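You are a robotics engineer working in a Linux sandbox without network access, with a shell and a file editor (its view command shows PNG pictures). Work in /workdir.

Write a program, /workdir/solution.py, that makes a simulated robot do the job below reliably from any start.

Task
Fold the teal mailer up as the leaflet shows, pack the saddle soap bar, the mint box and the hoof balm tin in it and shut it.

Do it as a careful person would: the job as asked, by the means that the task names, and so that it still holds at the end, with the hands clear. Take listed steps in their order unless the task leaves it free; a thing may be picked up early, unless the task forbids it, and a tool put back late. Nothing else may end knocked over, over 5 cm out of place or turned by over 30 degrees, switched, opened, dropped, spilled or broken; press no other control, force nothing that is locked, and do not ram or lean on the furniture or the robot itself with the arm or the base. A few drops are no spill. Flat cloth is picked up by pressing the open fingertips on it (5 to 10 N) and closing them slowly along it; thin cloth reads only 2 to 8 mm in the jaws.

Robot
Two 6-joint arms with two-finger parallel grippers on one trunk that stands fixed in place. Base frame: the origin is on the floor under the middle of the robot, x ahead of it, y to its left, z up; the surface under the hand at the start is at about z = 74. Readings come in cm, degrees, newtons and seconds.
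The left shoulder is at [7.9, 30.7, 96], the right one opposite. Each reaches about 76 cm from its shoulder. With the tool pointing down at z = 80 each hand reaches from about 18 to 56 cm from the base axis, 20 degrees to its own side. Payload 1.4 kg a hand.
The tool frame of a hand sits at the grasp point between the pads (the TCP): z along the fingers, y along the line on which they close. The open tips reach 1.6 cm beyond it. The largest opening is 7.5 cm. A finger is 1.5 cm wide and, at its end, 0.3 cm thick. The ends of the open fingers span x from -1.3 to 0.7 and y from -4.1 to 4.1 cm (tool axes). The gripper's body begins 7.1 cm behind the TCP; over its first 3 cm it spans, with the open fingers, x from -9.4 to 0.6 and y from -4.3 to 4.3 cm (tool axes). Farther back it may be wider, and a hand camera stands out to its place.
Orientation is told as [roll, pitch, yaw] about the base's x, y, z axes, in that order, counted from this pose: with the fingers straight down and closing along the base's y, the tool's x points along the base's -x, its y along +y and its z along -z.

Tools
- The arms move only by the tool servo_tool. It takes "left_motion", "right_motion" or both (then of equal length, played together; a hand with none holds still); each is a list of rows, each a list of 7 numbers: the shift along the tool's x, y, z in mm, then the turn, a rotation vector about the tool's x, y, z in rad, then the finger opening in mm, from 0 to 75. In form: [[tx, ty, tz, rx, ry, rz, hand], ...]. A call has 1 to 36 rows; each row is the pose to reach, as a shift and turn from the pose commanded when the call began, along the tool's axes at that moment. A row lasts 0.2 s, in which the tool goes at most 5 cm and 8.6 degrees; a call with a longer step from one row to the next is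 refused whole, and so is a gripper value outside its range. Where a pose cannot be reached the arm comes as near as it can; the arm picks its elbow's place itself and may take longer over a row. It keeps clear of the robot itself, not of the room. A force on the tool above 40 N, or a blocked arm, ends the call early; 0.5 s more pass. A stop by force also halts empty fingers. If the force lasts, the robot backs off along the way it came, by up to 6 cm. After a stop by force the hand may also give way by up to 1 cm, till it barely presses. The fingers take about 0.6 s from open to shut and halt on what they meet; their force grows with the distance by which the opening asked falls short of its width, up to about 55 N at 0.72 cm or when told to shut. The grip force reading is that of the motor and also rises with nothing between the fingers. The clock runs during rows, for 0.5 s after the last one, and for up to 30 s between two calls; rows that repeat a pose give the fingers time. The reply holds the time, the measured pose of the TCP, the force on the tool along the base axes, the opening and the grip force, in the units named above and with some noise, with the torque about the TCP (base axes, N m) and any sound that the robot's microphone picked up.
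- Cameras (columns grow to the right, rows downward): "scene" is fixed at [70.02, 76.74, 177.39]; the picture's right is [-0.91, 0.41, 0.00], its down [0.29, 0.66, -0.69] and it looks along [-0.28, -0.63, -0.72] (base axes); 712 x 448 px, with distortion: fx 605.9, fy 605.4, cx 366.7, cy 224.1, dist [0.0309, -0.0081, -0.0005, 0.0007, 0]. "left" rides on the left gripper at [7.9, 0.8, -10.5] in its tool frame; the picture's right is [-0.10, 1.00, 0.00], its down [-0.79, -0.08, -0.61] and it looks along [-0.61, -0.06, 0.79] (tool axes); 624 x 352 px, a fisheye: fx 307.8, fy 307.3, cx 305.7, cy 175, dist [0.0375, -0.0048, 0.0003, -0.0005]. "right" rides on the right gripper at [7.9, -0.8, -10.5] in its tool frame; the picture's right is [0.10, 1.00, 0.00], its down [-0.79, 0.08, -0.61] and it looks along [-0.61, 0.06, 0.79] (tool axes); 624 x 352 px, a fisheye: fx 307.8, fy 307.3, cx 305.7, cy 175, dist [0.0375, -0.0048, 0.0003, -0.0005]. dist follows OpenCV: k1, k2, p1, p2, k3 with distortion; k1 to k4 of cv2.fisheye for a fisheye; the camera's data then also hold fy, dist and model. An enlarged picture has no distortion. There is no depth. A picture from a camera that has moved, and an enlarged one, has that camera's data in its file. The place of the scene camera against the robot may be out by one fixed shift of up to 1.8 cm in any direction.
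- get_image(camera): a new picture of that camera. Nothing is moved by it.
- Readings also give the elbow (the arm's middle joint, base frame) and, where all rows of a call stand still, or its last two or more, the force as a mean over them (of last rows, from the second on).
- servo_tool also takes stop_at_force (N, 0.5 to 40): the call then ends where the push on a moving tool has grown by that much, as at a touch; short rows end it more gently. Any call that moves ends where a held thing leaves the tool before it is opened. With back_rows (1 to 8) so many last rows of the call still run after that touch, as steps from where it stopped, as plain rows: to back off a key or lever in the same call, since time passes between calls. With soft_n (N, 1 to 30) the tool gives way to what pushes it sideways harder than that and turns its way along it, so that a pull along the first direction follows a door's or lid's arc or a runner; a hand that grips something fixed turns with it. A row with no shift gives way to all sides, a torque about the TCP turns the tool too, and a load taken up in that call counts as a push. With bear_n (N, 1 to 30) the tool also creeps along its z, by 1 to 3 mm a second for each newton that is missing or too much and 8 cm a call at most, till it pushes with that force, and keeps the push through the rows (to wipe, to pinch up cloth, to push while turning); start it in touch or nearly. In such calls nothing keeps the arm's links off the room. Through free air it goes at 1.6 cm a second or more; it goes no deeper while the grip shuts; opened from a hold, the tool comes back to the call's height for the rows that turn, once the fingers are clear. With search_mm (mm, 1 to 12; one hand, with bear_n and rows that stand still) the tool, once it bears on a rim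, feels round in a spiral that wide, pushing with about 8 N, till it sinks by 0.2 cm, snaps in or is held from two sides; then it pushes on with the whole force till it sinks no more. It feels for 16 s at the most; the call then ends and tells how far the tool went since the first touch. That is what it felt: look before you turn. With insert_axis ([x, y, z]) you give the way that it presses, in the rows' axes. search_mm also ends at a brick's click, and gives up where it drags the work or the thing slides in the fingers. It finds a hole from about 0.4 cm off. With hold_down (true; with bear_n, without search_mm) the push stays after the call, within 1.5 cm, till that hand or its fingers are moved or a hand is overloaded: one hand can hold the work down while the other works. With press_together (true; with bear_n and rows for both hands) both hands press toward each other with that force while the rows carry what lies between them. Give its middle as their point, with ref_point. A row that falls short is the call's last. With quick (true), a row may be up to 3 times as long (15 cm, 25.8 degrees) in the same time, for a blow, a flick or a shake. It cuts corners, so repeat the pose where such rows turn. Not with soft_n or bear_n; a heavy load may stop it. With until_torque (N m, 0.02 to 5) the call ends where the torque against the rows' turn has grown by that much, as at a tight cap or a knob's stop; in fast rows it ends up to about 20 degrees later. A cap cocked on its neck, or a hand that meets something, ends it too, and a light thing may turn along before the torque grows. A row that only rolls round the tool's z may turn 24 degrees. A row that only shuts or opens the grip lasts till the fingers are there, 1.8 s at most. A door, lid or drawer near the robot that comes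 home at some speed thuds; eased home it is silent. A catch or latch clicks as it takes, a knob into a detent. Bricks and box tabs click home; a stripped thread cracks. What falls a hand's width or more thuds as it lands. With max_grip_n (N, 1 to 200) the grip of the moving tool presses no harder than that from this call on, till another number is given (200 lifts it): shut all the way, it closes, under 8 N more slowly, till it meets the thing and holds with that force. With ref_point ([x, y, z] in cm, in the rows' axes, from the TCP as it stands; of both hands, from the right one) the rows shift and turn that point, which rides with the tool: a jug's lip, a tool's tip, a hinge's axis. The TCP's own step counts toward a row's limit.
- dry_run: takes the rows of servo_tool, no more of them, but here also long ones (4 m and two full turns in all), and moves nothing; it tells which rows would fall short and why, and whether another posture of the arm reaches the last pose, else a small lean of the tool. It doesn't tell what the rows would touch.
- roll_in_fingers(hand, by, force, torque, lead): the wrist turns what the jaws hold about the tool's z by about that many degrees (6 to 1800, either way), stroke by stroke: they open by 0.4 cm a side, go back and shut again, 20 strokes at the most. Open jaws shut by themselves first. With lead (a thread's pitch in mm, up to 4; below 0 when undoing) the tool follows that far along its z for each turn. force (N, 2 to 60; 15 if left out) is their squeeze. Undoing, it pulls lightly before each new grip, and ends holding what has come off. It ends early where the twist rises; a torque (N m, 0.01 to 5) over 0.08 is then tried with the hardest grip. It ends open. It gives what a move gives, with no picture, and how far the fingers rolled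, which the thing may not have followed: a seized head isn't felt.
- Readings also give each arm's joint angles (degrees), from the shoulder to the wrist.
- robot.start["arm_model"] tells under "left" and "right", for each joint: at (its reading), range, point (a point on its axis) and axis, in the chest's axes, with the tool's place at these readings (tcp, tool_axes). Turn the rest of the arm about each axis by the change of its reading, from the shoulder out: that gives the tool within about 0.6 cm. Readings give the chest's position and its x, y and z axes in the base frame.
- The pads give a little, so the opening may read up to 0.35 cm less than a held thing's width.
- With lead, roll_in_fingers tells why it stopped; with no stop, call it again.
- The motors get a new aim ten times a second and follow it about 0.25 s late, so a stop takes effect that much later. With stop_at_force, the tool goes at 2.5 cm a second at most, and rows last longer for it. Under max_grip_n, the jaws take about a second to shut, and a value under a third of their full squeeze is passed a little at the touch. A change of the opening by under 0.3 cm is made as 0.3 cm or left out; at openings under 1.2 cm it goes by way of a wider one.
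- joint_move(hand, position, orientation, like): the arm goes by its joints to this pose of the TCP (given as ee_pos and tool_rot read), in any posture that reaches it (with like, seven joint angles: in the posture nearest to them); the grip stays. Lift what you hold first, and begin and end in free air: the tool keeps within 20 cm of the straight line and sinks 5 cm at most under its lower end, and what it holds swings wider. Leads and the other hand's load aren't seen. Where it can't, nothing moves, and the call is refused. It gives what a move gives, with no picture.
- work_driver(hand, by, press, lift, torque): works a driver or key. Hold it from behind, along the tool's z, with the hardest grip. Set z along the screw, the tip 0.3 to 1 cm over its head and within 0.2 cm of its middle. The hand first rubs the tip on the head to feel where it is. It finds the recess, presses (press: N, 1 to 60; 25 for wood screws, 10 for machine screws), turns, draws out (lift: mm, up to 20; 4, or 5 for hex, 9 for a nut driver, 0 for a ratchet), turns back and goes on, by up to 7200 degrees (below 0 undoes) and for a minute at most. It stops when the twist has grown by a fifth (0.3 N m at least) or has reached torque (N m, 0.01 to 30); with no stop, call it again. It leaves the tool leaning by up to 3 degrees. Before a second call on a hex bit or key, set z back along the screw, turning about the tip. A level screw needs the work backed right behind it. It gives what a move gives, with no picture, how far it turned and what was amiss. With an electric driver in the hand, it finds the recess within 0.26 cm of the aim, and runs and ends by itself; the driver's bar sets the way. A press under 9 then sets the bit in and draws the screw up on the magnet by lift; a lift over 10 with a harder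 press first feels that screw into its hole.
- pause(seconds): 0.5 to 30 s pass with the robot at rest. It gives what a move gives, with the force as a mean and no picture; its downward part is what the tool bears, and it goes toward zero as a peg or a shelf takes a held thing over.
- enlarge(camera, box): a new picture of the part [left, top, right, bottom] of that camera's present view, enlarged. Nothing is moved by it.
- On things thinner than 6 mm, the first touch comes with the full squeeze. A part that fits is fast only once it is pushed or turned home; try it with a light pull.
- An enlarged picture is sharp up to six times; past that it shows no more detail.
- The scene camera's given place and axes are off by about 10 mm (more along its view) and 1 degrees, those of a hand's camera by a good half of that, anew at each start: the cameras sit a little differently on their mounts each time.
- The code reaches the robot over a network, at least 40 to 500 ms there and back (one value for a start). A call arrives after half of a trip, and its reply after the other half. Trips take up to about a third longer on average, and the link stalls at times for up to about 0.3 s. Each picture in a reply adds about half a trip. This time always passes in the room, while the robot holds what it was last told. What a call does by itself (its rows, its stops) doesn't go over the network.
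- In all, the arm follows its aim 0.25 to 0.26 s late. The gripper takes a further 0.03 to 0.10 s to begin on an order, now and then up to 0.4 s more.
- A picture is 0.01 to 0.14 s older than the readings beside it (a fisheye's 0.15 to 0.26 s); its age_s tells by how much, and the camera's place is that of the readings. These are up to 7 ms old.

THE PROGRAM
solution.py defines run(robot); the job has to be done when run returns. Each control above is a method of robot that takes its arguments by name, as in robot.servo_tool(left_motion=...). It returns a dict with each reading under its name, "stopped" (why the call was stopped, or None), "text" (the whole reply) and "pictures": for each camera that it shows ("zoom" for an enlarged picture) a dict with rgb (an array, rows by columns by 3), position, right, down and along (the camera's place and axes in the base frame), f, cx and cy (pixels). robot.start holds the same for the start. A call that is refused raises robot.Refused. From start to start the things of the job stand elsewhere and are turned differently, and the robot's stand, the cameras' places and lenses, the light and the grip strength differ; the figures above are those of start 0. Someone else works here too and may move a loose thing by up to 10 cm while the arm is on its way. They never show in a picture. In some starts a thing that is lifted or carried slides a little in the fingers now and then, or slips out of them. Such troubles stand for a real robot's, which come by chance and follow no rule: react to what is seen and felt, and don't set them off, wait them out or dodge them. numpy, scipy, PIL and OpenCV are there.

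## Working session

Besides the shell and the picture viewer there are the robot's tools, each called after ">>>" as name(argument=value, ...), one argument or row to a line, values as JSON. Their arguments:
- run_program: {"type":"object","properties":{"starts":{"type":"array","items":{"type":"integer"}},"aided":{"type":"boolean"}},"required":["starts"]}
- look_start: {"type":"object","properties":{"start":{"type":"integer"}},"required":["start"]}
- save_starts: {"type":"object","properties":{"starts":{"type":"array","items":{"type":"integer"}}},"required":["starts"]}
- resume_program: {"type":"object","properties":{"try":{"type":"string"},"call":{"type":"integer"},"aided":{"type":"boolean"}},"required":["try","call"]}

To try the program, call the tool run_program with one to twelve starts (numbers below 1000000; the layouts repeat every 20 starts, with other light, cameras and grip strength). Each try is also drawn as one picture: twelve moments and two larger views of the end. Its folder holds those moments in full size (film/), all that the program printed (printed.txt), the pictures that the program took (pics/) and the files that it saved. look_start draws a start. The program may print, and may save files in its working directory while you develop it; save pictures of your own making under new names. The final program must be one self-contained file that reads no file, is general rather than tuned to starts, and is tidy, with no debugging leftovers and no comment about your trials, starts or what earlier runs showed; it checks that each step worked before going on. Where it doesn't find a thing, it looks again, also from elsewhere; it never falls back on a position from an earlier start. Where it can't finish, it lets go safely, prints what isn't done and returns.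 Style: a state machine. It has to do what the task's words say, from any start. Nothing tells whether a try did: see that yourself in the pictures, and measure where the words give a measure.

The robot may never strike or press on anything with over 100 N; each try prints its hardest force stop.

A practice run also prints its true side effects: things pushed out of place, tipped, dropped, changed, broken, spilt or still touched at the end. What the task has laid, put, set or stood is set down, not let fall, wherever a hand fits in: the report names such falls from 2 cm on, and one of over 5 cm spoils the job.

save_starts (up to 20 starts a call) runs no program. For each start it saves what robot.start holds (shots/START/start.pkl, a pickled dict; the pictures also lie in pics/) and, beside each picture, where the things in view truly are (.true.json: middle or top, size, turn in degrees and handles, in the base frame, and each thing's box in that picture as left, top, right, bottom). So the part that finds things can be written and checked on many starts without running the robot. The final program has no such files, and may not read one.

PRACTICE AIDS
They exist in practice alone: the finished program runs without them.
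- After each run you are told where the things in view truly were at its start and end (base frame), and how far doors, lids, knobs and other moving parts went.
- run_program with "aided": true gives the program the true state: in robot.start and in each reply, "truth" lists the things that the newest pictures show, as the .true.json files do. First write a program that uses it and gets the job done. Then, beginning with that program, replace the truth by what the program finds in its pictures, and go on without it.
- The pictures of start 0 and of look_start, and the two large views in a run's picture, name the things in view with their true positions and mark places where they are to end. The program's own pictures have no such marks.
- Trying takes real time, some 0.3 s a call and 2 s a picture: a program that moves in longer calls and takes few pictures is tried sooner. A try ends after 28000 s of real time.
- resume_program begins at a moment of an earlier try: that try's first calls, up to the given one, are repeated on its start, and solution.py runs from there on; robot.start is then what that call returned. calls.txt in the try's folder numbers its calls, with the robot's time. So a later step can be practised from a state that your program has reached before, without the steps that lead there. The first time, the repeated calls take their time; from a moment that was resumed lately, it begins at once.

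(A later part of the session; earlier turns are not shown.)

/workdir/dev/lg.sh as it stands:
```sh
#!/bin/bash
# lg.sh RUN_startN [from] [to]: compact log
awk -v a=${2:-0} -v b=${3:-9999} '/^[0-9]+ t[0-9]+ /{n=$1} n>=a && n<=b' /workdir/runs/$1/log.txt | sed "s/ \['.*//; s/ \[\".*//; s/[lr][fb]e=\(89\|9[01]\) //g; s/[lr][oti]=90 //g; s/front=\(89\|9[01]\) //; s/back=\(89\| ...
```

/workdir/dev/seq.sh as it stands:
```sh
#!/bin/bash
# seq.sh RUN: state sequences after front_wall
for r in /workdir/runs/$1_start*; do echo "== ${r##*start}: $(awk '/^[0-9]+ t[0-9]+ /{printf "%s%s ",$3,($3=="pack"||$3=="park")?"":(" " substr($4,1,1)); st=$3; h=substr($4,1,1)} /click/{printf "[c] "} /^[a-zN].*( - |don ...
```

```bash
cd /workdir; dev/seq.sh 148 | cut -c1-520; echo; dev/lg.sh 148_start136 290 | grep -v "^[a-z]" | cut -c1-200
```

```text
== 128:  park shift shift cal crease back front shift ears l (81,97,102) up (92) ears r (71,99,90) up (92) side r [c] side l [c] shift pack pack pack tuck (49,101,6) tuck (70,101,6) wing r (82) wing r (98) sq l (92) shift sq r (93) close 
== 129:  park shift shift cal crease back shift front ears l (82,95,101) up (92) ears r (70,104,92) up (92) side r shift [c] side l [c] pack pack pack tuck (74,97,7) wing r (87) sq l (91) close 
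== 130:  survey park look park park shift shift shift cal crease back shift front ears l (82,99,99) up (87) ears r (70,104,93) up (91) side r [c] shift side l [c] pack pack pack tuck (81,99,3) shift wing r (91) sq l (91) close 
== 131:  park park shift shift cal crease shift back front ears l (82,96,101) up (92) ears r (70,100,93) up (92) shift side r lock r [c] side l [c] shift pack pack pack tuck (72,88,6) wing r (91) close 
== 132:  park park shift shift cal crease back front ears l (82,101,102) up (92) ears r (70,103,92) up (92) shift side r [c] side l [c] pack shift pack pack tuck (74,91,4) wing r (91) close 
== 133:  park shift cal crease back front ears l (81,99,102) shift up (91) ears r (69,98,95) up (92) side r lock r [c] side l [c] shift pack pack pack tuck (71,101,5) wing r (84) wing r (99) sq l (91) sq r (92) close 
== 134:  shift cal crease shift back front ears l (82,96,99) up (92) ears r (70,102,91) up (91) side r [c] side l shift lock l [c] pack pack pack tuck (78,98,5) wing r (84) wing r (100) sq l (90) sq r (90) close 
== 135:  park shift cal crease shift back shift front ears l (82,98,102) up (91) ears r (70,104,93) up (92) side r [c] shift side l [c] pack look pack shift pack pack tuck (80,98,6) wing r (83) wing r (102) sq l (91) sq r (91) close 
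== 136:  park park shift shift cal crease shift shift back front ears l (80,95,102) up (86) ears r (69,101,91) up (91) side r [c] side l [c] pack look pack pack pack tuck (80,90) wing l (91) close 
== 137:  park park shift cal crease back front ears l (82,97,102) up (92) ears r (70,103,92) up (92) side r [c] shift side l [c] pack pack pack tuck (84,100,7) wing r (87) sq l (91) close 
== 138:  park park shift cal crease shift back shift front ears l (82,99,102) up (90) ears r (69,100,92) up (92) shift side r [c] side l [c] pack pack pack tuck (77,97,5) shift wing r (85) wing r (103) sq l (90) sq r (88) close 
== 139:  park shift shift cal crease look shift crease back shift front ears l (82,101,102) up (87) ears r (70,99,95) up (90) side r [c] shift side l [c] pack pack pack tuck (75,95,5) shift wing r (91) close 

308 t894 pack saddle soap bar
 find soap [54.3 28.65] 0 f0.89 err [ 0.5 -1.15]
 find soap [54.15 28.6 ] -1 f0.87 err [ 0.35 -1.2 ]
 saw a0.80 M(37.1,-6.2,-91) lid=-49 rw=6 | [-0.16 -0.15 -0.31] lt+10 li-9 rt+10
 ! 320 stopped in row 10 (left hand): the held thing left the tool
 setback: stopped in row 10 (left hand): the held thing left the tool
322 t933 look
 saw a0.78 M(37.1,-6.3,-91) lid=-47 rw=6 | [-0.24 -0.28 -0.15] lt+10 li-9 rt+10 ri-10
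325 t938 pack saddle soap bar
 saw a0.80 M(37.1,-6.3,-90) lid=-47 rw=6 | [-0.23 -0.21 -0.1 ] lt+10 li-9 rt+10 ri-10
 find soap [-4.46 0.47] 180 f0.73 err [ 1.05 -0.5 ]
331 t954 pack mint box
 find mint [42.5 36.3] 51 f0.91 err [ 0.7 -0.8]
 find mint [42.4 36.25] 52 f0.91 err [ 0.6 -0.85]
 saw a0.83 M(37.1,-6.2,-91) lid=-49 rw=5 | [-0.28 -0.17 -0.48] lt+10 li-9 rt+10
 saw a0.77 M(37.5,-6.3,-90) lid=-51 rw=7 | [-0.18 -0.23 0.27] lt+10 li-9 rt+10 ri-10
 find mint [0.97 1.3 ] -1 f0.84 err [-0.1 -1.05]
351 t1005 pack hoof balm tin
 find balm [ 47.2 -30. ] 0 f0.81 err [-1.2 -1. ]
 find balm [ 46.95 -29.95] 0 f0.73 err [-1.45 -0.95]
 saw a0.75 M(37.6,-7.3,-90) lid=-49 rw=7 | [-0.1 -0.47 0.7 ] lt+10 li-9 rt+10 ri-9
 saw a0.82 M(37.4,-7.2,-90) lid=-50 rw=7 | [-0.17 -0.31 -0.06] lt+10 li-9 rt+10 ri-9
 find balm [ 3.44 -0.18] 0 f0.64 err [-0.2 -0.5]
376 t1070 tuck
 saw a0.78 M(38.0,-7.1,-90) lid=-4 tuck=80 rw=90 | [-0.17 -0.24 0.63] lt+10 li-9 rt+10 ri-9
410 t1172 wing left
 saw a0.77 M(37.8,-7.1,-90) lid=-15 tuck=81 lw=91 rw=90 | [-0.17 -0.28 0.02] lt+10 li-9 rt+10 ri-9
429 t1223 close
 saw a0.81 M(37.7,-7.2,-90) back=92 lid=92 tuck=90 lw=90 rw=90 | [-0.26 -0.3 0.43] lid+10 tuck-7 lt+10 li-9 rt+10
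The mailer is folded, packed and shut.
```

View /workdir/runs/148_start136/film.png

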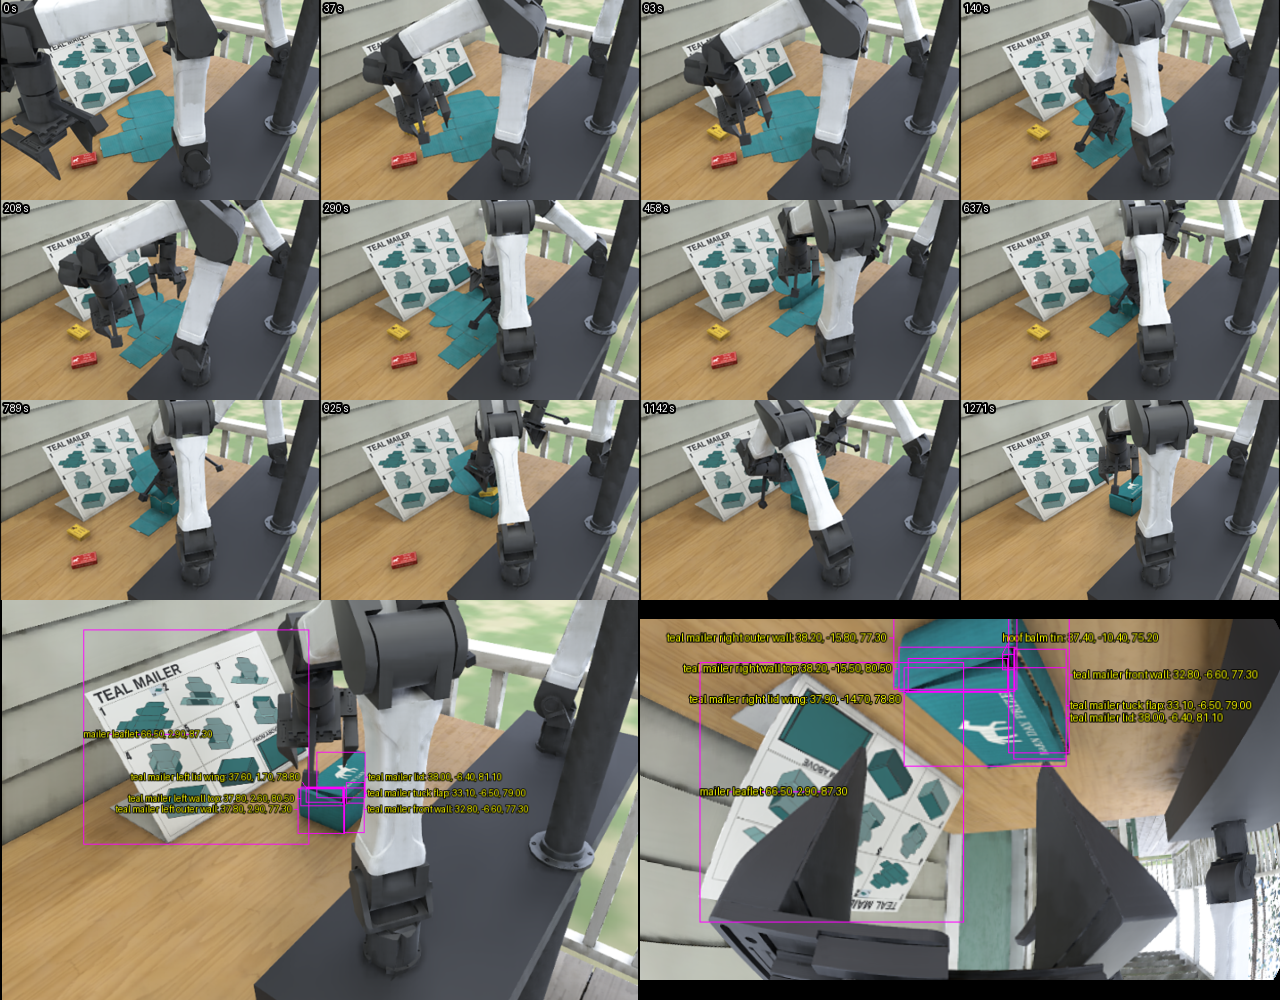

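```bash
cd /workdir; wc -l src/*.py; cat src/f_job.py
```

```text
   179 src/a_base.py
   504 src/b_model.py
   161 src/c_rig.py
   537 src/d_moves.py
   207 src/e_items.py
   575 src/f_job.py
  2163 total


# ---------------------------------------------------------------- the job

LOOK = Pose(vec(14, -4, 17), tool(55, (-28, 18)), 7.5)
ASIDE = Pose(vec(25, -4, 16), tool(35, (-20, 10)), 7.5)
SURVEY = [Pose(vec(*tip), tool(yaw, lean), 7.5) for tip, yaw, lean in (
    ((22, -9, 22), 0, (0, 0)), ((30, -4, 21), -65, (8, 8)), ((24, 3, 20), -10, (0, 14)),
    ((17, -5, 21), 70, (-8, 0)), ((15, -6, 15), 30, (-25, 0)))]
CLOSE_VIEWS = [Pose(vec(*tip), tool(yaw, lean), 7.5) for tip, yaw, lean in (
    ((16, 0, 7), 20, (10, 0)), ((8, -9, 8), 0, (0, 28)), ((3, -2, 8), -45, (0, 5)), ((6, 5, 10), 0, (0, 22)),
    ((5, 0, 8), 0, (-30, 0)), ((6, -5, 9), 45, (-18, 18)), ((8, 0, 8), 80, (-40, 0)), ((10, 3, 10), 60, (0, 0)))]

# Outlines on one side of the mailer: what has to lie on the table, and what the card and the hands take up
# in front of the leaflet.
FOOTING = [(10, -6), (10, 6), (2, -9.5)]
FLAT_OUTLINE = [(0, 28), (7, 27.6), (14, 19.5), (19, 14)]
LEAD_OUTLINE = [(25, 21), (32, 18), (35, 13)]
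WORK_OUTLINE = [(0, 20), (12, 21), (25, 21), (35, 17), (41, 3)]

# Boxes (middle X, Y, half width, half depth) that the card sweeps, or in which the fingers pass low over the table.
BLANK_ZONES = [(0, 0, 22.6, 5.4), (0, 4.8, 13.7, 16.3), (0, 24, 7.8, 3.2)]
SHOVEL_ZONE = (18, 14.5, 5.5, 7.5)
WORK_ZONES = [(0, 0.5, 31, 6.5), (0, 15, 14.5, 28.5)]

SHUT = {'lid': 90, 'tuck': 90, 'left wing': 90, 'right wing': 90}
EAR_IN = 91
TRIES, MORE_TRIES = 4, {'shift': 12, 'look': 12, 'wing': 7, 'back_upright': 8}
LEAST_AGREEMENT = 0.55


def describe(state):
    return ' '.join(state).replace('_', ' ')


def outline(mailer, points, sides=(-1, 1)):
    return mailer.world([(side * x, y, 0) for side in sides for x, y in points])


class Plan:
    """The place for the first creases, which need the most room, the place for all the rest,
    and the hand that leads the first creases."""

    def __init__(self, ground):
        self.ground = ground
        grid = [SQUARE.but({'x': x, 'y': y, 'yaw': yaw})
                for x in np.arange(29.5, 42) for y in np.arange(-8, 9, 2) for yaw in (-95, -90, -85)]
        self.first, self.lead = min(((mailer, hand) for hand in ('right', 'left') for mailer in grid), key=self.flat_cost)
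        self.work = min(grid, key=lambda mailer: self.cost(mailer, outline(mailer, WORK_OUTLINE), 1.2))

    def cost(self, mailer, reach, x_spread):
        lack = (np.maximum(-on_map(self.ground.room, reach), 0).max()
                + np.maximum(0.5 - on_map(self.ground.table, outline(mailer, FOOTING)), 0).max())
        return (4 * lack + ((mailer['x'] - SQUARE['x']) / x_spread) ** 2
                + (mailer['y'] / 5) ** 2 + ((mailer['yaw'] + 90) / 4) ** 2)

    def flat_cost(self, choice):
        mailer, hand = choice
        reach = np.vstack([outline(mailer, FLAT_OUTLINE), outline(mailer, LEAD_OUTLINE, [SIDE[hand]])])
        return self.cost(mailer, reach, 6)

    def clearance(self, points, blank):
        """How far points lie from where the card and the fingers have yet to pass; blank is the mailer while flat."""
        zones = [(self.work, zone) for zone in WORK_ZONES]
        if blank:
            zones.append((self.first, vec(SIDE[self.lead], 1, 1, 1) * SHOVEL_ZONE))
            zones += [(blank.toward(self.first, part), zone) for part in (0.25, 0.5, 0.75, 1) for zone in BLANK_ZONES]
        beyond = np.array([np.abs(mailer.local(points)[..., :2] - zone[:2]) - zone[2:] for mailer, zone in zones])
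        return (np.linalg.norm(np.maximum(beyond, 0), axis=-1) + np.minimum(beyond.max(-1), 0)).min(0)

    def parking_place(self, item, spot, others, blank, farthest):
        """The nearest place for this thing that is out of the way, handy and clear of the others."""
        hand, points = hand_for(spot.centre), MAP_POINTS.reshape(-1, 3)
        reach = np.linalg.norm((points - arm_base(SIDE[hand]))[:, :2], axis=1)
        handy = (reach > 28) & (reach < farthest) & (SIDE[hand] * points[:, 1] < -10) & (points[:, 0] > 26)
        points, reach = points[handy], reach[handy]
        covered = footprint(item, points, bearing(hand, points))
        clear, inside = self.clearance(covered, blank).min(-1), on_map(self.ground.table, covered).min(-1)
        lacks = [(2 - clear) / 2, 5 * (1.2 - clear), (4 - inside) / 4, 5 * (0.5 - inside), 32 - reach, 30 - points[:, 0]]
        for other, (centre, heading, _) in others.items():
            apart = beside_item(other, vec(*centre[:2], heading)[None], covered.reshape(1, -1, 3)[..., :2])
            apart = apart.reshape(len(points), -1).min(-1)
            lacks += [(4 - apart) / 2, 10 * (2.2 - apart)]
        cost = 10 * np.maximum(lacks, 0).sum(0) + np.linalg.norm(points - spot.centre, axis=1) + np.abs(reach - 40) / 2
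        return points[cost.argmin()]


class Job(Moves):
    """A state machine: after each step it looks, and the next state follows from what it then finds undone."""

    def __init__(self, robot):
        super().__init__(Rig(robot), None)
        self.carrier = Carrier(self.rig)
        self.sessions, self.calibrated, self.lost = [], False, False
        self.ground = self.plan = self.lead = self.tin_hand = None
        self.spots, self.packed, self.locked = {}, set(), set()
        self.tries = Counter()

    def run(self):
        while state := self.next_state():
            self.tries[state] += 1
            if self.tries[state] > MORE_TRIES.get(state[0], TRIES):
                print(f'Not done: the step "{describe(state)}" and what follows it.')
                return
            self.attempt(state)
        print('The mailer is folded, packed and shut.')

    def attempt(self, state):
        print(describe(state))
        try:
            getattr(self, state[0])(*state[1:])
        except (Setback, self.rig.robot.Refused) as setback:
            print('  setback:', setback)
            self.recover()

    def next_state(self):
        mailer = self.mailer
        if mailer is None:
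            return ('survey',)
        if self.lost:
            return ('look',)
        ears = {hand: min(mailer[f'{hand} front ear'], mailer[f'{hand} back ear']) for hand in HANDS}
        begun, flat = max(ears.values()) > 40, self.flat()
        if len(self.packed) == len(ITEMS) and self.opening() < 60:
            return None if self.opening() < 4 else ('press',) if self.opening() < 31 else ('close',)
        for item in ITEMS:
            if not self.locked and self.tries['park', item.name] < TRIES and self.in_the_way(item):
                return 'park', item.name
        if not mailer.near(self.plan.first if flat else self.plan.work, 2.2, 4.5):
            return ('shift',)
        if not self.calibrated:
            return ('calibrate',)
        if flat:
            return ('crease',)
        if not begun and mailer['front'] < 60 and mailer['back'] < 88.5 - 3 * self.tries['back_wall',]:
            return ('back_wall',)
        if not begun and mailer['front'] < 80 - 4 * self.tries['front_wall',]:
            return ('front_wall',)
        if begun and not self.rolled(self.lead) and mailer['back'] < 84 - 2 * self.tries['back_upright',]:
            return ('back_upright',)
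        for hand in (OTHER[self.lead], self.lead):
            if ears[hand] < EAR_IN - 2 * self.tries['ears', hand] and self.open_side(hand):
                return 'ears', hand
        for hand in (self.lead, OTHER[self.lead]):
            if not self.rolled(hand):
                return 'side', hand
            if hand not in self.locked and self.tries['lock', hand] < 3:
                return 'lock', hand
        for item in ITEMS:
            if item.name not in self.packed:
                return 'pack', item.name
        if not 71 - 3 * self.tries['tuck',] < mailer['tuck'] < 86 and min(mailer[f'{hand} wing'] for hand in HANDS) < 40:
            return ('tuck',)
        for hand in HANDS:
            if mailer[f'{hand} wing'] < 87 - self.tries['wing', hand] / 3:
                return 'wing', hand
        for hand in HANDS:
            if mailer[f'{hand} wing'] > 95 + 1.5 * self.tries['square_wing', hand]:
                return 'square_wing', hand
        return ('close',)

    def rolled(self, hand):
        return self.mailer[f'{hand} outer'] > 80 and self.curl(hand) > 150

    def open_side(self, hand):
        return self.mailer[f'{hand} outer'] < 70 and self.curl(hand) < HALF_ROLLED

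    def flat(self):
        """The mailer, as long as its front and back creases are not broken."""
        if min(self.mailer['back'] - 22, self.mailer['front'] - 7) < 0:
            return self.mailer

    def in_the_way(self, item):
        spot = self.spots.get(item)
        return not spot or self.plan.clearance(footprint(item, spot.centre, spot.heading), self.flat()).min() < 0.5

    def at_work_place(self):
        return self.mailer.near(self.plan.work, 5, 20)

    # ------------------------------------------------------------ looking

    def others(self, item):
        return {other: spot for other, spot in self.spots.items() if other != item}

    def around(self, item=None):
        return Surroundings(self.rig.hands, self.mailer, self.others(item), self.ground)

    def both(self, pose, mailer=None, **options):
        goals = {hand: self.placed(hand, pose, mailer or self.stand()) for hand in HANDS}
        self.rig.move({hand: self.around().route(hand, goal) if self.ground else self.rig.hands[hand].sweep(goal)
                       for hand, goal in goals.items()}, speed=3.5, turn=7, **options)

    def stand(self):
        """The frame for looking and waiting: the mailer's, as far as that is safe for the hands."""
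        return SQUARE.but({'x': np.clip(self.mailer['x'], 34, 41), 'y': np.clip(self.mailer['y'], -8, 8)})

    def look(self, expected=None):
        """Finds the mailer anew, starting from the creases' expected angles; if need be, from elsewhere too."""
        self.mailer, self.lost, views = self.mailer.but(expected or {}), True, []
        self.locked.update(hand for hand in HANDS if self.rig.clicked and self.rolled(hand))
        self.rig.clicked = False
        loose_side = any(self.curl(hand) > HALF_ROLLED for hand in set(HANDS) - self.locked)
        for poses in ([SURVEY[0]] * loose_side + [LOOK], [SURVEY[2 * loose_side]], [SURVEY[3]]):
            for pose in poses:
                self.both(pose, rest=5)
                views += [self.rig.view(hand) for hand in HANDS]
< truncated lines 245-300 >
        self.plan = Plan(self.ground)
        self.lead = self.plan.lead
        self.spots = {item: spot for item in ITEMS if (spot := self.find(item, views))}

    def calibrate(self):
        views, stand = [], self.stand().but({'x': max(self.mailer['x'], 36)})
        self.both(ASIDE)
        for hand, arm in self.rig.hands.items():
            for pose in [self.placed(hand, pose, stand) for pose in CLOSE_VIEWS] + [self.placed(hand, LOOK, self.stand())]:
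                if arm.ease(pose) > 0:
                    self.rig.move({hand: [pose]}, speed=3, turn=6, rest=5)
                    views.append(self.rig.view(hand))
            self.go(hand, ASIDE, speed=3.5)
        self.mailer = self.fit_arms(self.mailer, views)
        self.calibrated = True
        self.look()

    def recover(self):
        """Lets go and backs out the way that the fingers came; the mailer has then to be found anew."""
        self.lost = self.mailer is not None
        for _ in range(3):
            try:
                return self.back_out()
            except (Setback, self.rig.robot.Refused) as setback:
                print('  setback in backing out:', setback)

    def back_out(self):
        rig, paths = self.rig, {}
        if rig.adrift:
            rig.regain()
        if rig.laden:
            self.carrier.put_aside(rig.laden)
        for hand, arm in rig.hands.items():
            held = rig.at(hand).gap
            free = Pose(arm.pose.tip, arm.pose.R, min(held + 2, 7.5) if held > 0.1 else 0)
            away = [free._replace(tip=free.tip - back * free.R[:, 2] + rise * EZ) for back, rise in ((8, 1), (5, 1), (0, 5))]
            low = free.tip[2] < TABLE + 18
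            paths[hand] = [free._replace(gap=arm.pose.gap), free, free, max(away, key=lambda pose: min(arm.ease(pose), 0)) if low else free]
        rig.move(paths, speed=1.5)

    # ------------------------------------------------------------ folding

    def shift(self, goal=None):
        mailer, goal = self.mailer, goal or (self.plan.first if self.flat() else self.plan.work)
        if mailer['front'] > 60:
            free = [hand for hand in (self.lead, OTHER[self.lead]) if mailer[f'{hand} outer'] < 25 or self.rolled(hand)]
            hand = max(free or HANDS, key=lambda hand: min(12, self.rig.hands[hand].ease(
                *(self.placed(hand, self.astride_front(4, away), place) for place in (mailer, goal) for away in (0, 9)))))
            self.rig.move({OTHER[hand]: [self.placed(OTHER[hand], ASIDE, self.stand())]})
            self.drag_by_wall(hand, goal)
        else:
            self.drag(goal, [(12.5, 0), (19, 0)] + ([(11, 8), (10.5, 17)] if mailer['back'] < 12 else []))
        self.look()

    def crease(self):
        """Breaks the front and the back crease, from under the lid."""
        lead, other = self.lead, OTHER[self.lead]
        cramped = np.clip((34.5 - self.mailer['x']) / 5, 0, 1)
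        self.go(lead, Pose(vec(20, 10, 12), tool(10, (-15, 12)), 3.5))
        self.hold(other, 7, 15.5, 21, 3 + 12 * sind(self.mailer['back']), (-33, 8), 0.2)
        if self.mailer[f'{lead} wing'] < 8:
            self.scoop_wing(lead)
        self.slide_under_lid(lead)
        if self.where(lead)[0] > 7.8:
            raise Setback('the finger did not get under the lid')
        self.let_go(other, 3)
        self.hold(other, 2, -7.4, 22, 2.5, (-30 + 12 * cramped, -12 * cramped))
        self.tip_base(lead)
        self.let_go(other, 4)
        self.hold(other, 6.5, 0.3, 23, 3, (-35, 10 - 5 * cramped))
        self.raise_back_wall(lead)
        self.let_go(other, 8)
        self.go(lead, Pose(vec(21, 8, 12), tool(20, (-45, 10)), 7.5))
        self.look({'front': 18, 'back': 42, f'{lead} wing': 14})

    def back_wall(self):
        """The wall has to stay fully upright: if it leans out, its ears will stand in the side walls' way."""
        lead, other = self.lead, OTHER[self.lead]
        self.go(lead, Pose(vec(23, 5, 14), tool(50, (-48, 5)), 7.5))
        self.hold(other, 5.5, -1.5, 22, 4, (-38, 12))
        self.bend_back_wall(lead, 15 + 3 * self.tries['back_wall',])
        self.let_go(other, 8)
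        self.look({'back': 88, 'lid': -40, 'left back ear': -39, 'right back ear': -39})

    def front_wall(self):
        lead, other = self.lead, OTHER[self.lead]
        self.go(lead, Pose(vec(17, -10, 10), tool(85, (-38, 8))))
        self.hold(other, 5.5, 1.8, 19, 5)
        self.bend_front_wall(lead, 16 if self.mailer['front'] > 60 else 12)
        self.let_go(other, 10)
        self.look({'front': 87, 'left front ear': -14, 'right front ear': -14})

    def ears(self, hand):
        other, due = OTHER[hand], [wall for wall in ('front', 'back') if self.mailer[f'{hand} {wall} ear'] < EAR_IN]
        self.go(hand, Pose(vec(22, -2, 11), tool(10, (-48, 0))))
        self.clasp(other)
        self.mailer = self.mailer.but({'front': 90})
        for wall in due:
            self.fold_ear(hand, wall)
        self.go(hand, Pose(vec(22, 0, 12), tool(30, (-40, 0))))
        self.unclasp(other)
        self.look({'front': 84, 'back': min(self.mailer['back'], 72), **{f'{hand} {wall} ear': 96 for wall in due}})

    def back_upright(self):
        """On a wall that leans out, an ear folds poorly and stands too high for the side wall to roll over it."""
        hand = max(self.lead, OTHER[self.lead], key=lambda hand: min(self.mailer[f'{hand} back ear'], 60))
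        self.go(hand, Pose(vec(22, 4, 11), tool(10, (-48, 10))))
        self.clasp(OTHER[hand])
        self.right_back_wall(hand)
        self.go(hand, Pose(vec(22, 4, 12), tool(30, (-40, 0))))
        self.unclasp(OTHER[hand])
        self.look({'back': 86})

    def side(self, hand):
        other = OTHER[hand]
        self.go(hand, Pose(vec(22, -1, 11), tool(10, (-48, 10))))
        self.clasp(other)
        self.roll_side(hand)
        if self.curl(hand) > HALF_ROLLED:
            self.palm_side(hand)
            self.unclasp(hand, 7.5)
            self.unclasp(other)
        else:
            self.unclasp(other)
            self.go(other, Pose(vec(22, -3, 14), tool(0, (-25, 15)), 5))
            self.lock_side(hand)
            self.unclasp(hand, 7.5)
        self.tries['lock', hand] = 0
        self.look({'front': 88, 'back': 88, **{f'{hand} {part}': 90 for part in ('outer', 'top', 'inner', 'front ear', 'back ear')}})

    def lock(self, hand):
        self.go(OTHER[hand], ASIDE)
        if self.tries['lock', hand] > 1:
            self.seat_tab(hand)
        if not self.rig.clicked:
            self.press_ridge(hand)
        self.look()

    def tuck(self):
        """One hand holds the lid upright while the other folds the tuck flap and the wing on its side."""
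        holder = min(HANDS, key=lambda hand: (self.mailer[f'{hand} wing'] > 40, SIDE[hand] * (self.mailer['y'] + 1.5) < 0))
        other = OTHER[holder]
        self.go(holder, Pose(vec(24, 3, 15), tool(45, (-45, 0)), 7.5))
        self.clasp(other, force=12, height=3, opening=4)
        self.clasp_lid(holder)
        self.unclasp(other)
        self.go(other, Pose(vec(12, 1, 24), tool(80, (-45, 12)), 4.5))
        if self.mailer['tuck'] < 80:
            self.fold_tuck(other, 117 + 7 * self.tries['tuck',])
        else:
            self.unbend_tuck(other)
        self.go(other, Pose(vec(16, 1, 21), tool(50, (-55, 10))))
        if self.mailer[f'{other} wing'] < 84:
            self.go(other, Pose(vec(20, 7, 16), tool(10, (-65, 10))))
            self.fold_wing(other, 156, 0.7)
        self.stand_lid(holder)
        self.unclasp(holder)
        self.look({'lid': -4, 'tuck': 74, f'{other} wing': 92})

    def wing(self, hand):
        other = OTHER[hand]
        self.go(hand, Pose(vec(24, 7, 15), tool(30, (-60, 10))))
        self.clasp(other, force=14, height=3, opening=4)
        lean, unbent = -self.mailer['lid'], self.mailer[f'{hand} wing'] < 40
        self.fold_wing(hand, 170, np.interp(lean, (6, 18), (2.45, 1.65)), 0.35 + 5.2 * sind(max(lean - 6, 0)) * unbent)
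        self.unclasp(other)
        self.look({f'{hand} wing': 88})

    def square_wing(self, hand):
        self.go(OTHER[hand], ASIDE)
        self.ease_wing(hand)
        self.look({f'{hand} wing': 89})

    def over_lid(self):
        """Brings the nearer hand over the lid and the other one aside."""
        hand = 'right' if self.mailer['y'] < 1.5 else 'left'
        self.go(OTHER[hand], ASIDE)
        self.go(hand, Pose(vec(14, 0, 23), tool(70, (-40, 10)), 6))
        return hand

    def close(self):
        hand = self.over_lid()
        self.take_lid(hand)
        self.lower_lid(hand)
        self.press_lid(hand, 12)
        self.look(SHUT)

    def press(self):
        hand = self.over_lid()
        self.go(hand, self.pressing_lid(self.opening() + 25, 0))
        self.go(hand, self.pressing_lid(self.opening(), 2), speed=0.8)
        self.press_lid(hand, 12 + 3 * self.tries['press',])
        self.look(SHUT)

    # ------------------------------------------------------------ packing

    def locate(self, item, hand=None):
        """Looks for a thing with this hand's camera, and then from one place after another till it is seen well."""
        self.spots.pop(item, None)
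        spot, views = hand and self.find(item, [self.rig.view(hand)]), []
        for pose in SURVEY[:4]:
            if spot and spot.fit > 0.6:
                break
            self.both(pose, SQUARE, rest=5)
            views += [self.rig.view(hand) for hand in HANDS]
            spot = self.find(item, views) or spot
        if not spot:
            raise Setback(f'the {item.name} is not in sight')
        self.spots[item] = spot
        return spot

    def look_closely(self, item, grasp, tolerance):
        """Whether the hand's camera finds the thing where the grasp expects it (None: nowhere); and the grasp set right."""
        found = self.find(item, [self.rig.view(grasp.hand)])
        if not found:
            return None, grasp
        shift, self.spots[item] = found.centre - self.spots[item].centre, found
        turn = wrap(found.heading - grasp.heading, 180) if item.length > item.width else 0
        return bool(np.linalg.norm(shift) < tolerance and abs(turn) < 12), grasp._replace(heading=grasp.heading + turn)

    def pick(self, item, leans=LEANS):
        """Finds the thing and takes it once a close look agrees. If no grip fits, the mailer's lid is first
        drawn from over it, or else it is slid within reach."""
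        misses = 0
        self.both(ASIDE)
        for _ in range(7):
            spot, around = self.spots.get(item) or self.locate(item), self.around(item)
            grasp, (x, y, _) = around.grasp(item, spot, leans), self.mailer.local(spot.centre)
            if grasp is None and self.mailer['front'] > 60 and self.at_work_place() and abs(x) < 19 and 3 < y < 28:
                self.shift(self.mailer.but({'y': self.mailer['y'] + np.copysign(np.clip(22 - abs(x), 8, 16), x)}))
                self.both(ASIDE)
                continue
            if grasp is None:
                self.locate(item, self.carrier.fetch(item, spot, around.slide(item, spot, leans), around,
                                                     lambda hand: self.find(item, [self.rig.view(hand)])))
                continue
            self.carrier.hover(grasp, spot, around)
            agreed, grasp = self.look_closely(item, grasp, 2.0)
            if agreed is None and misses < 2:
                misses += 1
                self.locate(item)
            elif agreed is not False:       # from low down the sheen may hide its colour; the grip will tell
                self.carrier.reach_round(grasp, self.spots[item])
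                agreed, grasp = self.look_closely(item, grasp, 1.2)
                if agreed is not False:
                    spot = self.spots.pop(item)
                    self.carrier.take(item, grasp, spot)
                    return grasp, spot
                self.carrier.back_off(grasp.hand)
        raise Setback(f'the {item.name} could not be taken')

    def park(self, name):
        item = next(item for item in ITEMS if item.name == name)
        if item not in self.spots:
            self.locate(item)
        if self.in_the_way(item):
            self.set_aside(item, *self.pick(item))

    def set_aside(self, item, grasp, spot):
        goal = self.plan.parking_place(item, spot, self.others(item), self.flat(), 49 + min(grasp.lean, 15) / 3)
        grasp = grasp._replace(heading=bearing(grasp.hand, goal))
        self.carrier.carry(item, grasp, goal, self.around())
        self.carrier.set_down(item, grasp, goal)
        self.locate(item, grasp.hand)
        self.both(ASIDE)

    def pack(self, name):
        """The boxes go in side by side against the back wall, and the tin beside them, on the side that it comes from."""
        item = next(item for item in ITEMS if item.name == name)
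        tin = item.length == item.width
        if not self.tin_hand:
            self.tin_hand = hand_for((self.spots.get(ITEMS[-1]) or self.locate(ITEMS[-1])).centre)
        side = SIDE[self.tin_hand]
        if self.tries['pack', name] > 1 and self.check_packed(item, self.tin_hand):
            return
        if tin:
            self.make_room(self.tin_hand)
        grasp, spot = self.pick(item, LEANS[:2] if tin else LEANS)
        if not self.at_work_place():
            return self.set_aside(item, grasp, spot)
        hand, mailer = grasp.hand, self.mailer
        grasp = grasp._replace(heading=mailer['yaw'] + 90 + 90 * side * tin)
        slot, beside = mailer.world(side * item.slot * EX), mailer.world(vec(19 * SIDE[hand], -1, 0))
        self.carrier.carry(item, grasp, beside, self.around())
        self.check_in_place(OTHER[hand])
        self.rig.move({hand: [over(place, grasp, HEIGHT + 1.8, 0) for place in (beside, slot)]}, rest=4)
        self.carrier.set_down(item, grasp, slot, CARD, mailer.R @ (-0.8 * side * EX if tin else 1.1 * EY))
        self.check_packed(item, hand)

    def check_packed(self, item, hand):
        """Looks into the box from above, and then at the mailer."""
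        self.go(OTHER[hand], ASIDE)
        self.go(hand, Pose(vec(2, -1.5, 15), tool(0, (0, 8)), 7.5), rest=4)
        view = self.rig.view(hand)
        self.look()
        if self.find(item, [view], True):
            self.packed.add(item.name)
        return item.name in self.packed

    def make_room(self, hand):
        """Opens the fingers between the side wall and the boxes, which slides these together and away from it."""
        def pose(z, inner, outer):
            return Pose(vec((inner + outer) / 2, 1.1, z), tool(0, (0, 15)), outer - inner)

        self.go(OTHER[hand], ASIDE)
        self.go(hand, pose(10, 4.9, 6.1))
        self.go(hand, pose(1, 4.9, 6.1), speed=1.5, rest=1)
        self.go(hand, pose(1, 2.2, 7), speed=0.3, rest=2)
        self.go(hand, pose(1, 3, 6.6), pose(11, 3, 6.6), speed=1.5)


def run(robot):
    Job(robot).run()
```

```bash
cd /workdir; cat src/e_items.py
```

```text
# ---------------------------------------------------------------- finding a way

GRIP_FORCE = 10
GRIP_HEIGHT = 0.6       # of the fingertips above what the thing lies on
CARRY_HEIGHT = 2.8
LEANS = (12, 20, 28, 35)
NO_LOAD = np.zeros((0, 4))
FINGER = [(-0.2, 1.2, 0.4), (-0.5, -0.4, 0.7), (-0.2, -2.4, 0.9), (-2, -2.4, 0.9), (-0.4, -4.6, 1), (-4.6, -4.6, 1), (-7.4, -6, 1)]
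Grasp = namedtuple('Grasp', 'hand heading lean gap')


def over(centre, grasp, height, gap, back=0.0):
    """The pose at a thing that lies along the heading, with the tips leaning that way; back is along the fingers."""
    R = rot(EZ, grasp.heading - 90) @ tool(0, (0, grasp.lean))
    return Pose(vec(*centre[:2], TABLE + GRIP_HEIGHT + height) - back * R[:, 2], R, gap)


def bearing(hand, point):
    """The direction from the arm's foot to the point."""
    x, y, _ = (point - arm_base(SIDE[hand])).T
    return np.degrees(np.arctan2(y, x))


def hand_for(point):
    return 'left' if point[1] > 0 else 'right'


def footprint(item, centre, heading):
    """Points all over a thing that lies there."""
    grid = np.array([(x * item.length, y * item.width, 0) for x in np.linspace(-0.5, 0.5, 5) for y in (-0.5, 0, 0.5)])
    return centre[..., None, :] + grid @ rot(EZ, -heading)


def card_samples(step=1.2):
    """Points all over the card: panel number and place on the flat blank."""
    ticks = np.arange(-TUCK_END, TUCK_END, step)
    grid = np.array([(x, y, CARD / 2) for x in ticks for y in ticks])
    grid = grid[panel_at(grid) >= 0]
    return np.r_[panel_at(grid), RIM_PANEL[::4]], np.vstack([grid, RIM_POINT[::4]])


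CARD_PANEL, CARD_POINT = card_samples()


def hand_balls(gap):
    return np.vstack([HULL, [(x, y * (gap / 2 + 0.7 * radius), z, radius) for x, z, radius in FINGER for y in (-1, 1)],
                      [(x, y, -8.6, 1.5) for x in (-7.9, -4.4, -0.9) for y in (-2.8, 2.8)], (3.2, 0, -12, 0.8)])


def line(first, last):
    return [between(first, last, part) for part in steps(0, 1, 2.5 / max(np.linalg.norm(last.tip - first.tip), 2.5))[1:]]


class Surroundings:
    """What a hand has to keep clear of: the mailer, loose things and whatever stands behind the free table top."""

    def __init__(self, arms, mailer, spots, ground):
        self.arms, self.ground = arms, ground
        self.tree = KDTree(np.vstack([mailer.place(CARD_PANEL, CARD_POINT)] + [
            footprint(item, spot.centre + item.height * EZ, spot.heading) for item, spot in spots.items()]))

    def distance(self, points):
        distance, index = self.tree.query(points)
        return distance - 0.6 * (index < len(CARD_POINT))

    def clearance(self, poses, load=NO_LOAD):
        """How far the hand and its load (balls in the tool's frame) keep clear in each pose."""
        held = 2 * load[:, 1].max(initial=0)
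        balls = np.array([np.vstack([hand_balls(max(pose.gap, held)), load]) for pose in poses])
        centres = np.array([pose.tip + (own[:, :3] - TIP) @ pose.R.T for pose, own in zip(poses, balls)])
        height = centres[..., 2] - TABLE
        gaps = [self.distance(centres), on_map(self.ground.room, centres) + 1 + 0.3 * height,
                np.where(balls[..., 2] < -5, height - 0.5, np.inf)]
        return (np.min(gaps, 0) - balls[..., 3]).min(1)

    def ease(self, hand, poses):
        return min(self.arms[hand].ease(*poses), 4 * (self.clearance(poses).min() - 0.6), 12)

    def route(self, hand, goal, lowest=0.0, load=NO_LOAD):
        """A clear path to goal: the direct one, or else one by way of higher up and farther out."""
        arm = self.arms[hand]

        def path(height, out_first, out_last):
            first, last = (pose._replace(tip=vec(*pose.tip[:2], max(pose.tip[2], TABLE + height)) - out * arm.side * EY)
                           for pose, out in ((arm.pose, out_first), (goal, out_last)))
            return [first, *arm.sweep(last, first), goal]

        def cost(detour):
            corners = path(*detour)
            poses = [pose for leg in zip([arm.pose] + corners, corners) for pose in line(*leg)]
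            lack = np.maximum(2.7 - self.clearance(poses, load), 0)
            return (lack ** 2).sum() + 5 * max(-arm.ease(*corners[:-1]), 0) + np.dot(detour, (0.5 if len(load) else 0.15, 0.15, 0.15))

        if cost((lowest, 0, 0)) - 0.5 * lowest < 1:
            return path(lowest, 0, 0)
        return path(*min(((lowest + rise, *outs) for rise in (0, 6, 12, 20)
                          for outs in ((0, 0), (8, 0), (0, 8), (8, 8), (16, 0), (16, 16))), key=cost))

    def grasp(self, item, spot, leans):
        """The handiest way to grip the thing where it lies, or None."""
        hand = hand_for(spot.centre)
        outward = bearing(hand, spot.centre)
        headings = outward + np.arange(-90, 91, 30) if item.length == item.width else spot.heading + vec(0, 180)

        def merit(grasp):
            ease = self.ease(hand, [over(spot.centre, grasp, rise, grasp.gap, back)
                                    for rise, back in ((0, 0), (0, 8), (4, 0), (5, 8))])
            return ease + 3 * grasp.gap - grasp.lean / 10 - abs(wrap(grasp.heading - outward)) / 30 if ease > 0 else -np.inf

        best = max((Grasp(hand, heading, lean, gap) for heading in headings for lean in leans
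                    for gap in (7.5, item.width + 1.6)), key=merit)
        return best if np.isfinite(merit(best)) else None

    def slide(self, item, spot, leans):
        """A clear way along which to slide the thing, if may be to where it can be gripped."""
        def cost(way):
            covered = footprint(item, spot.centre + np.outer(np.linspace(0.25, 1, 4), way), spot.heading)
            lack = (np.maximum(2 - self.distance(covered + item.height / 2 * EZ).min(1), 0).sum()
                    + 3 * max(2 - on_map(self.ground.table, covered[-1]).min(), 0))
            goal = spot.centre + way
            reach = np.linalg.norm((goal - arm_base(SIDE[hand_for(goal)]))[:2])
            return 10 * lack + abs(reach - 42) + 15 * (lack > 1 or not self.grasp(item, spot._replace(centre=goal), leans))

        return min((length * swing(EX, EY, angle)[0] for length in (6, 12) for angle in range(0, 360, 24)), key=cost)


# ---------------------------------------------------------------- carrying

class Carrier:
    """Takes the loose things up, carries them and sets them down."""

    def __init__(self, rig):
        self.rig = rig

    def travel(self, hand, path):
        self.rig.move({hand: path}, speed=3.5, turn=7, rest=4)

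    def hover(self, grasp, spot, around):
        self.travel(grasp.hand, around.route(grasp.hand, over(spot.centre, grasp, 0, grasp.gap, 8), 11))

    def reach_round(self, grasp, spot):
        self.rig.move({grasp.hand: [over(spot.centre, grasp, 0, grasp.gap, back) for back in (2.5, 1.5, 0.9, 0.4, 0)]},
                      speed=1.4, rest=3)

    def back_off(self, hand):
        pose = self.rig.hands[hand].pose
        self.rig.move({hand: [pose._replace(tip=pose.tip + 3 * EZ - 4 * pose.R[:, 2])]}, rest=3)

    def take(self, item, grasp, spot):
        """Grips the thing and lifts it a little."""
        self.rig.move({grasp.hand: [over(spot.centre, grasp, 0, min(item.width + 2.2, grasp.gap))]}, speed=1.4)
        self.rig.move({grasp.hand: [over(spot.centre, grasp, 0, 0)]}, speed=4, rest=3, max_grip_n=GRIP_FORCE)
        self.rig.laden = grasp.hand
        self.check_hold(item, grasp.hand)
        self.rig.move({grasp.hand: [over(spot.centre, grasp, CARRY_HEIGHT, 0)]}, speed=1.2)
        self.check_hold(item, grasp.hand)

    def check_hold(self, item, hand):
        if not -0.7 < self.rig.at(hand).gap - item.width < 0.5:
            raise Setback(f'the {item.name} is not in the fingers')

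    def carry(self, item, grasp, centre, around):
        """Brings the held thing low over centre."""
        goal = over(centre, grasp, CARRY_HEIGHT, 0)
        load = (footprint(item, goal.tip, grasp.heading) - goal.tip) @ goal.R + TIP
        self.travel(grasp.hand, around.route(grasp.hand, goal, load=np.c_[load, np.full(len(load), 0.5)]))
        self.check_hold(item, grasp.hand)

    def set_down(self, item, grasp, centre, floor=0.0, slide=NO_PUSH):
        """Lowers the thing at centre, slides it on by so much, and lets go."""
        def pose(gap, rise=0.0, back=0.0, slid=1):
            return over(centre + slid * slide, grasp, floor + rise, gap, back)

        self.check_hold(item, grasp.hand)
        self.rig.move({grasp.hand: [pose(0, 2.5, slid=0), pose(0, 0.7, slid=0), pose(0, 0.4), pose(0),
                                    pose(0)._replace(push=-1.5 * EZ)]}, speed=1, rest=2)
        self.rig.laden = None
        self.rig.move({grasp.hand: [pose(item.width + 0.9)]}, speed=4, rest=3)
        self.rig.move({grasp.hand: [pose(item.width + 0.9, 2.5), pose(item.width + 0.9, 2.5, 6)]}, speed=1.5, rest=4)

    def put_aside(self, hand):
        """Lowers what the hand may still hold till it lies on something, and lets go."""
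        pose = self.rig.hands[hand].pose
        self.rig.laden = None
        if self.rig.at(hand).gap > 1:
            self.rig.move({hand: [pose._replace(tip=vec(*pose.tip[:2], TABLE + GRIP_HEIGHT))]}, speed=1, rest=2)

    def fetch(self, item, spot, way, around, look):
        """Slides a thing along that way under a fingertip, which presses behind its middle so as not to tip it.
        look(hand) finds the thing from close by. Gives the hand that did it."""
        hand, behind = hand_for(spot.centre), item.height * EZ - 1.4 * unit(way)

        def poses(R, start=spot.centre + behind):
            return [Pose(start + 2 * EZ - 5 * R[:, 2], R), Pose(start + 2 * EZ, R), Pose(start, R, 0, -6 * EZ),
                    *(Pose(start + part * way, R, 0, 3 * unit(way) - 6 * EZ) for part in (0.05, 0.5, 1)),
                    Pose(start + way, R), Pose(start + way + 3 * EZ - 5 * R[:, 2], R)]

        R = max((rot(EZ, bearing(hand, spot.centre) - 90 + swerve) @ tool(yaw, (0, lean)) for swerve in (0, 45, -45)
                 for lean in (15, 30, 0, 45, -15, 60) for yaw in (0, 60, -60, 90, -90)), key=lambda R: around.ease(hand, poses(R)))
        self.travel(hand, around.route(hand, poses(R)[0], 11))
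        centre = (look(hand) or spot).centre
        if np.linalg.norm(centre - spot.centre) < 3:
            self.rig.move({hand: poses(R, centre + behind)[1:3]}, speed=0.6, rest=2)
            self.rig.move({hand: poses(R, vec(*(centre + behind)[:2], self.rig.at(hand).tip[2]))[3:]}, speed=0.8, rest=3)
        return hand
```

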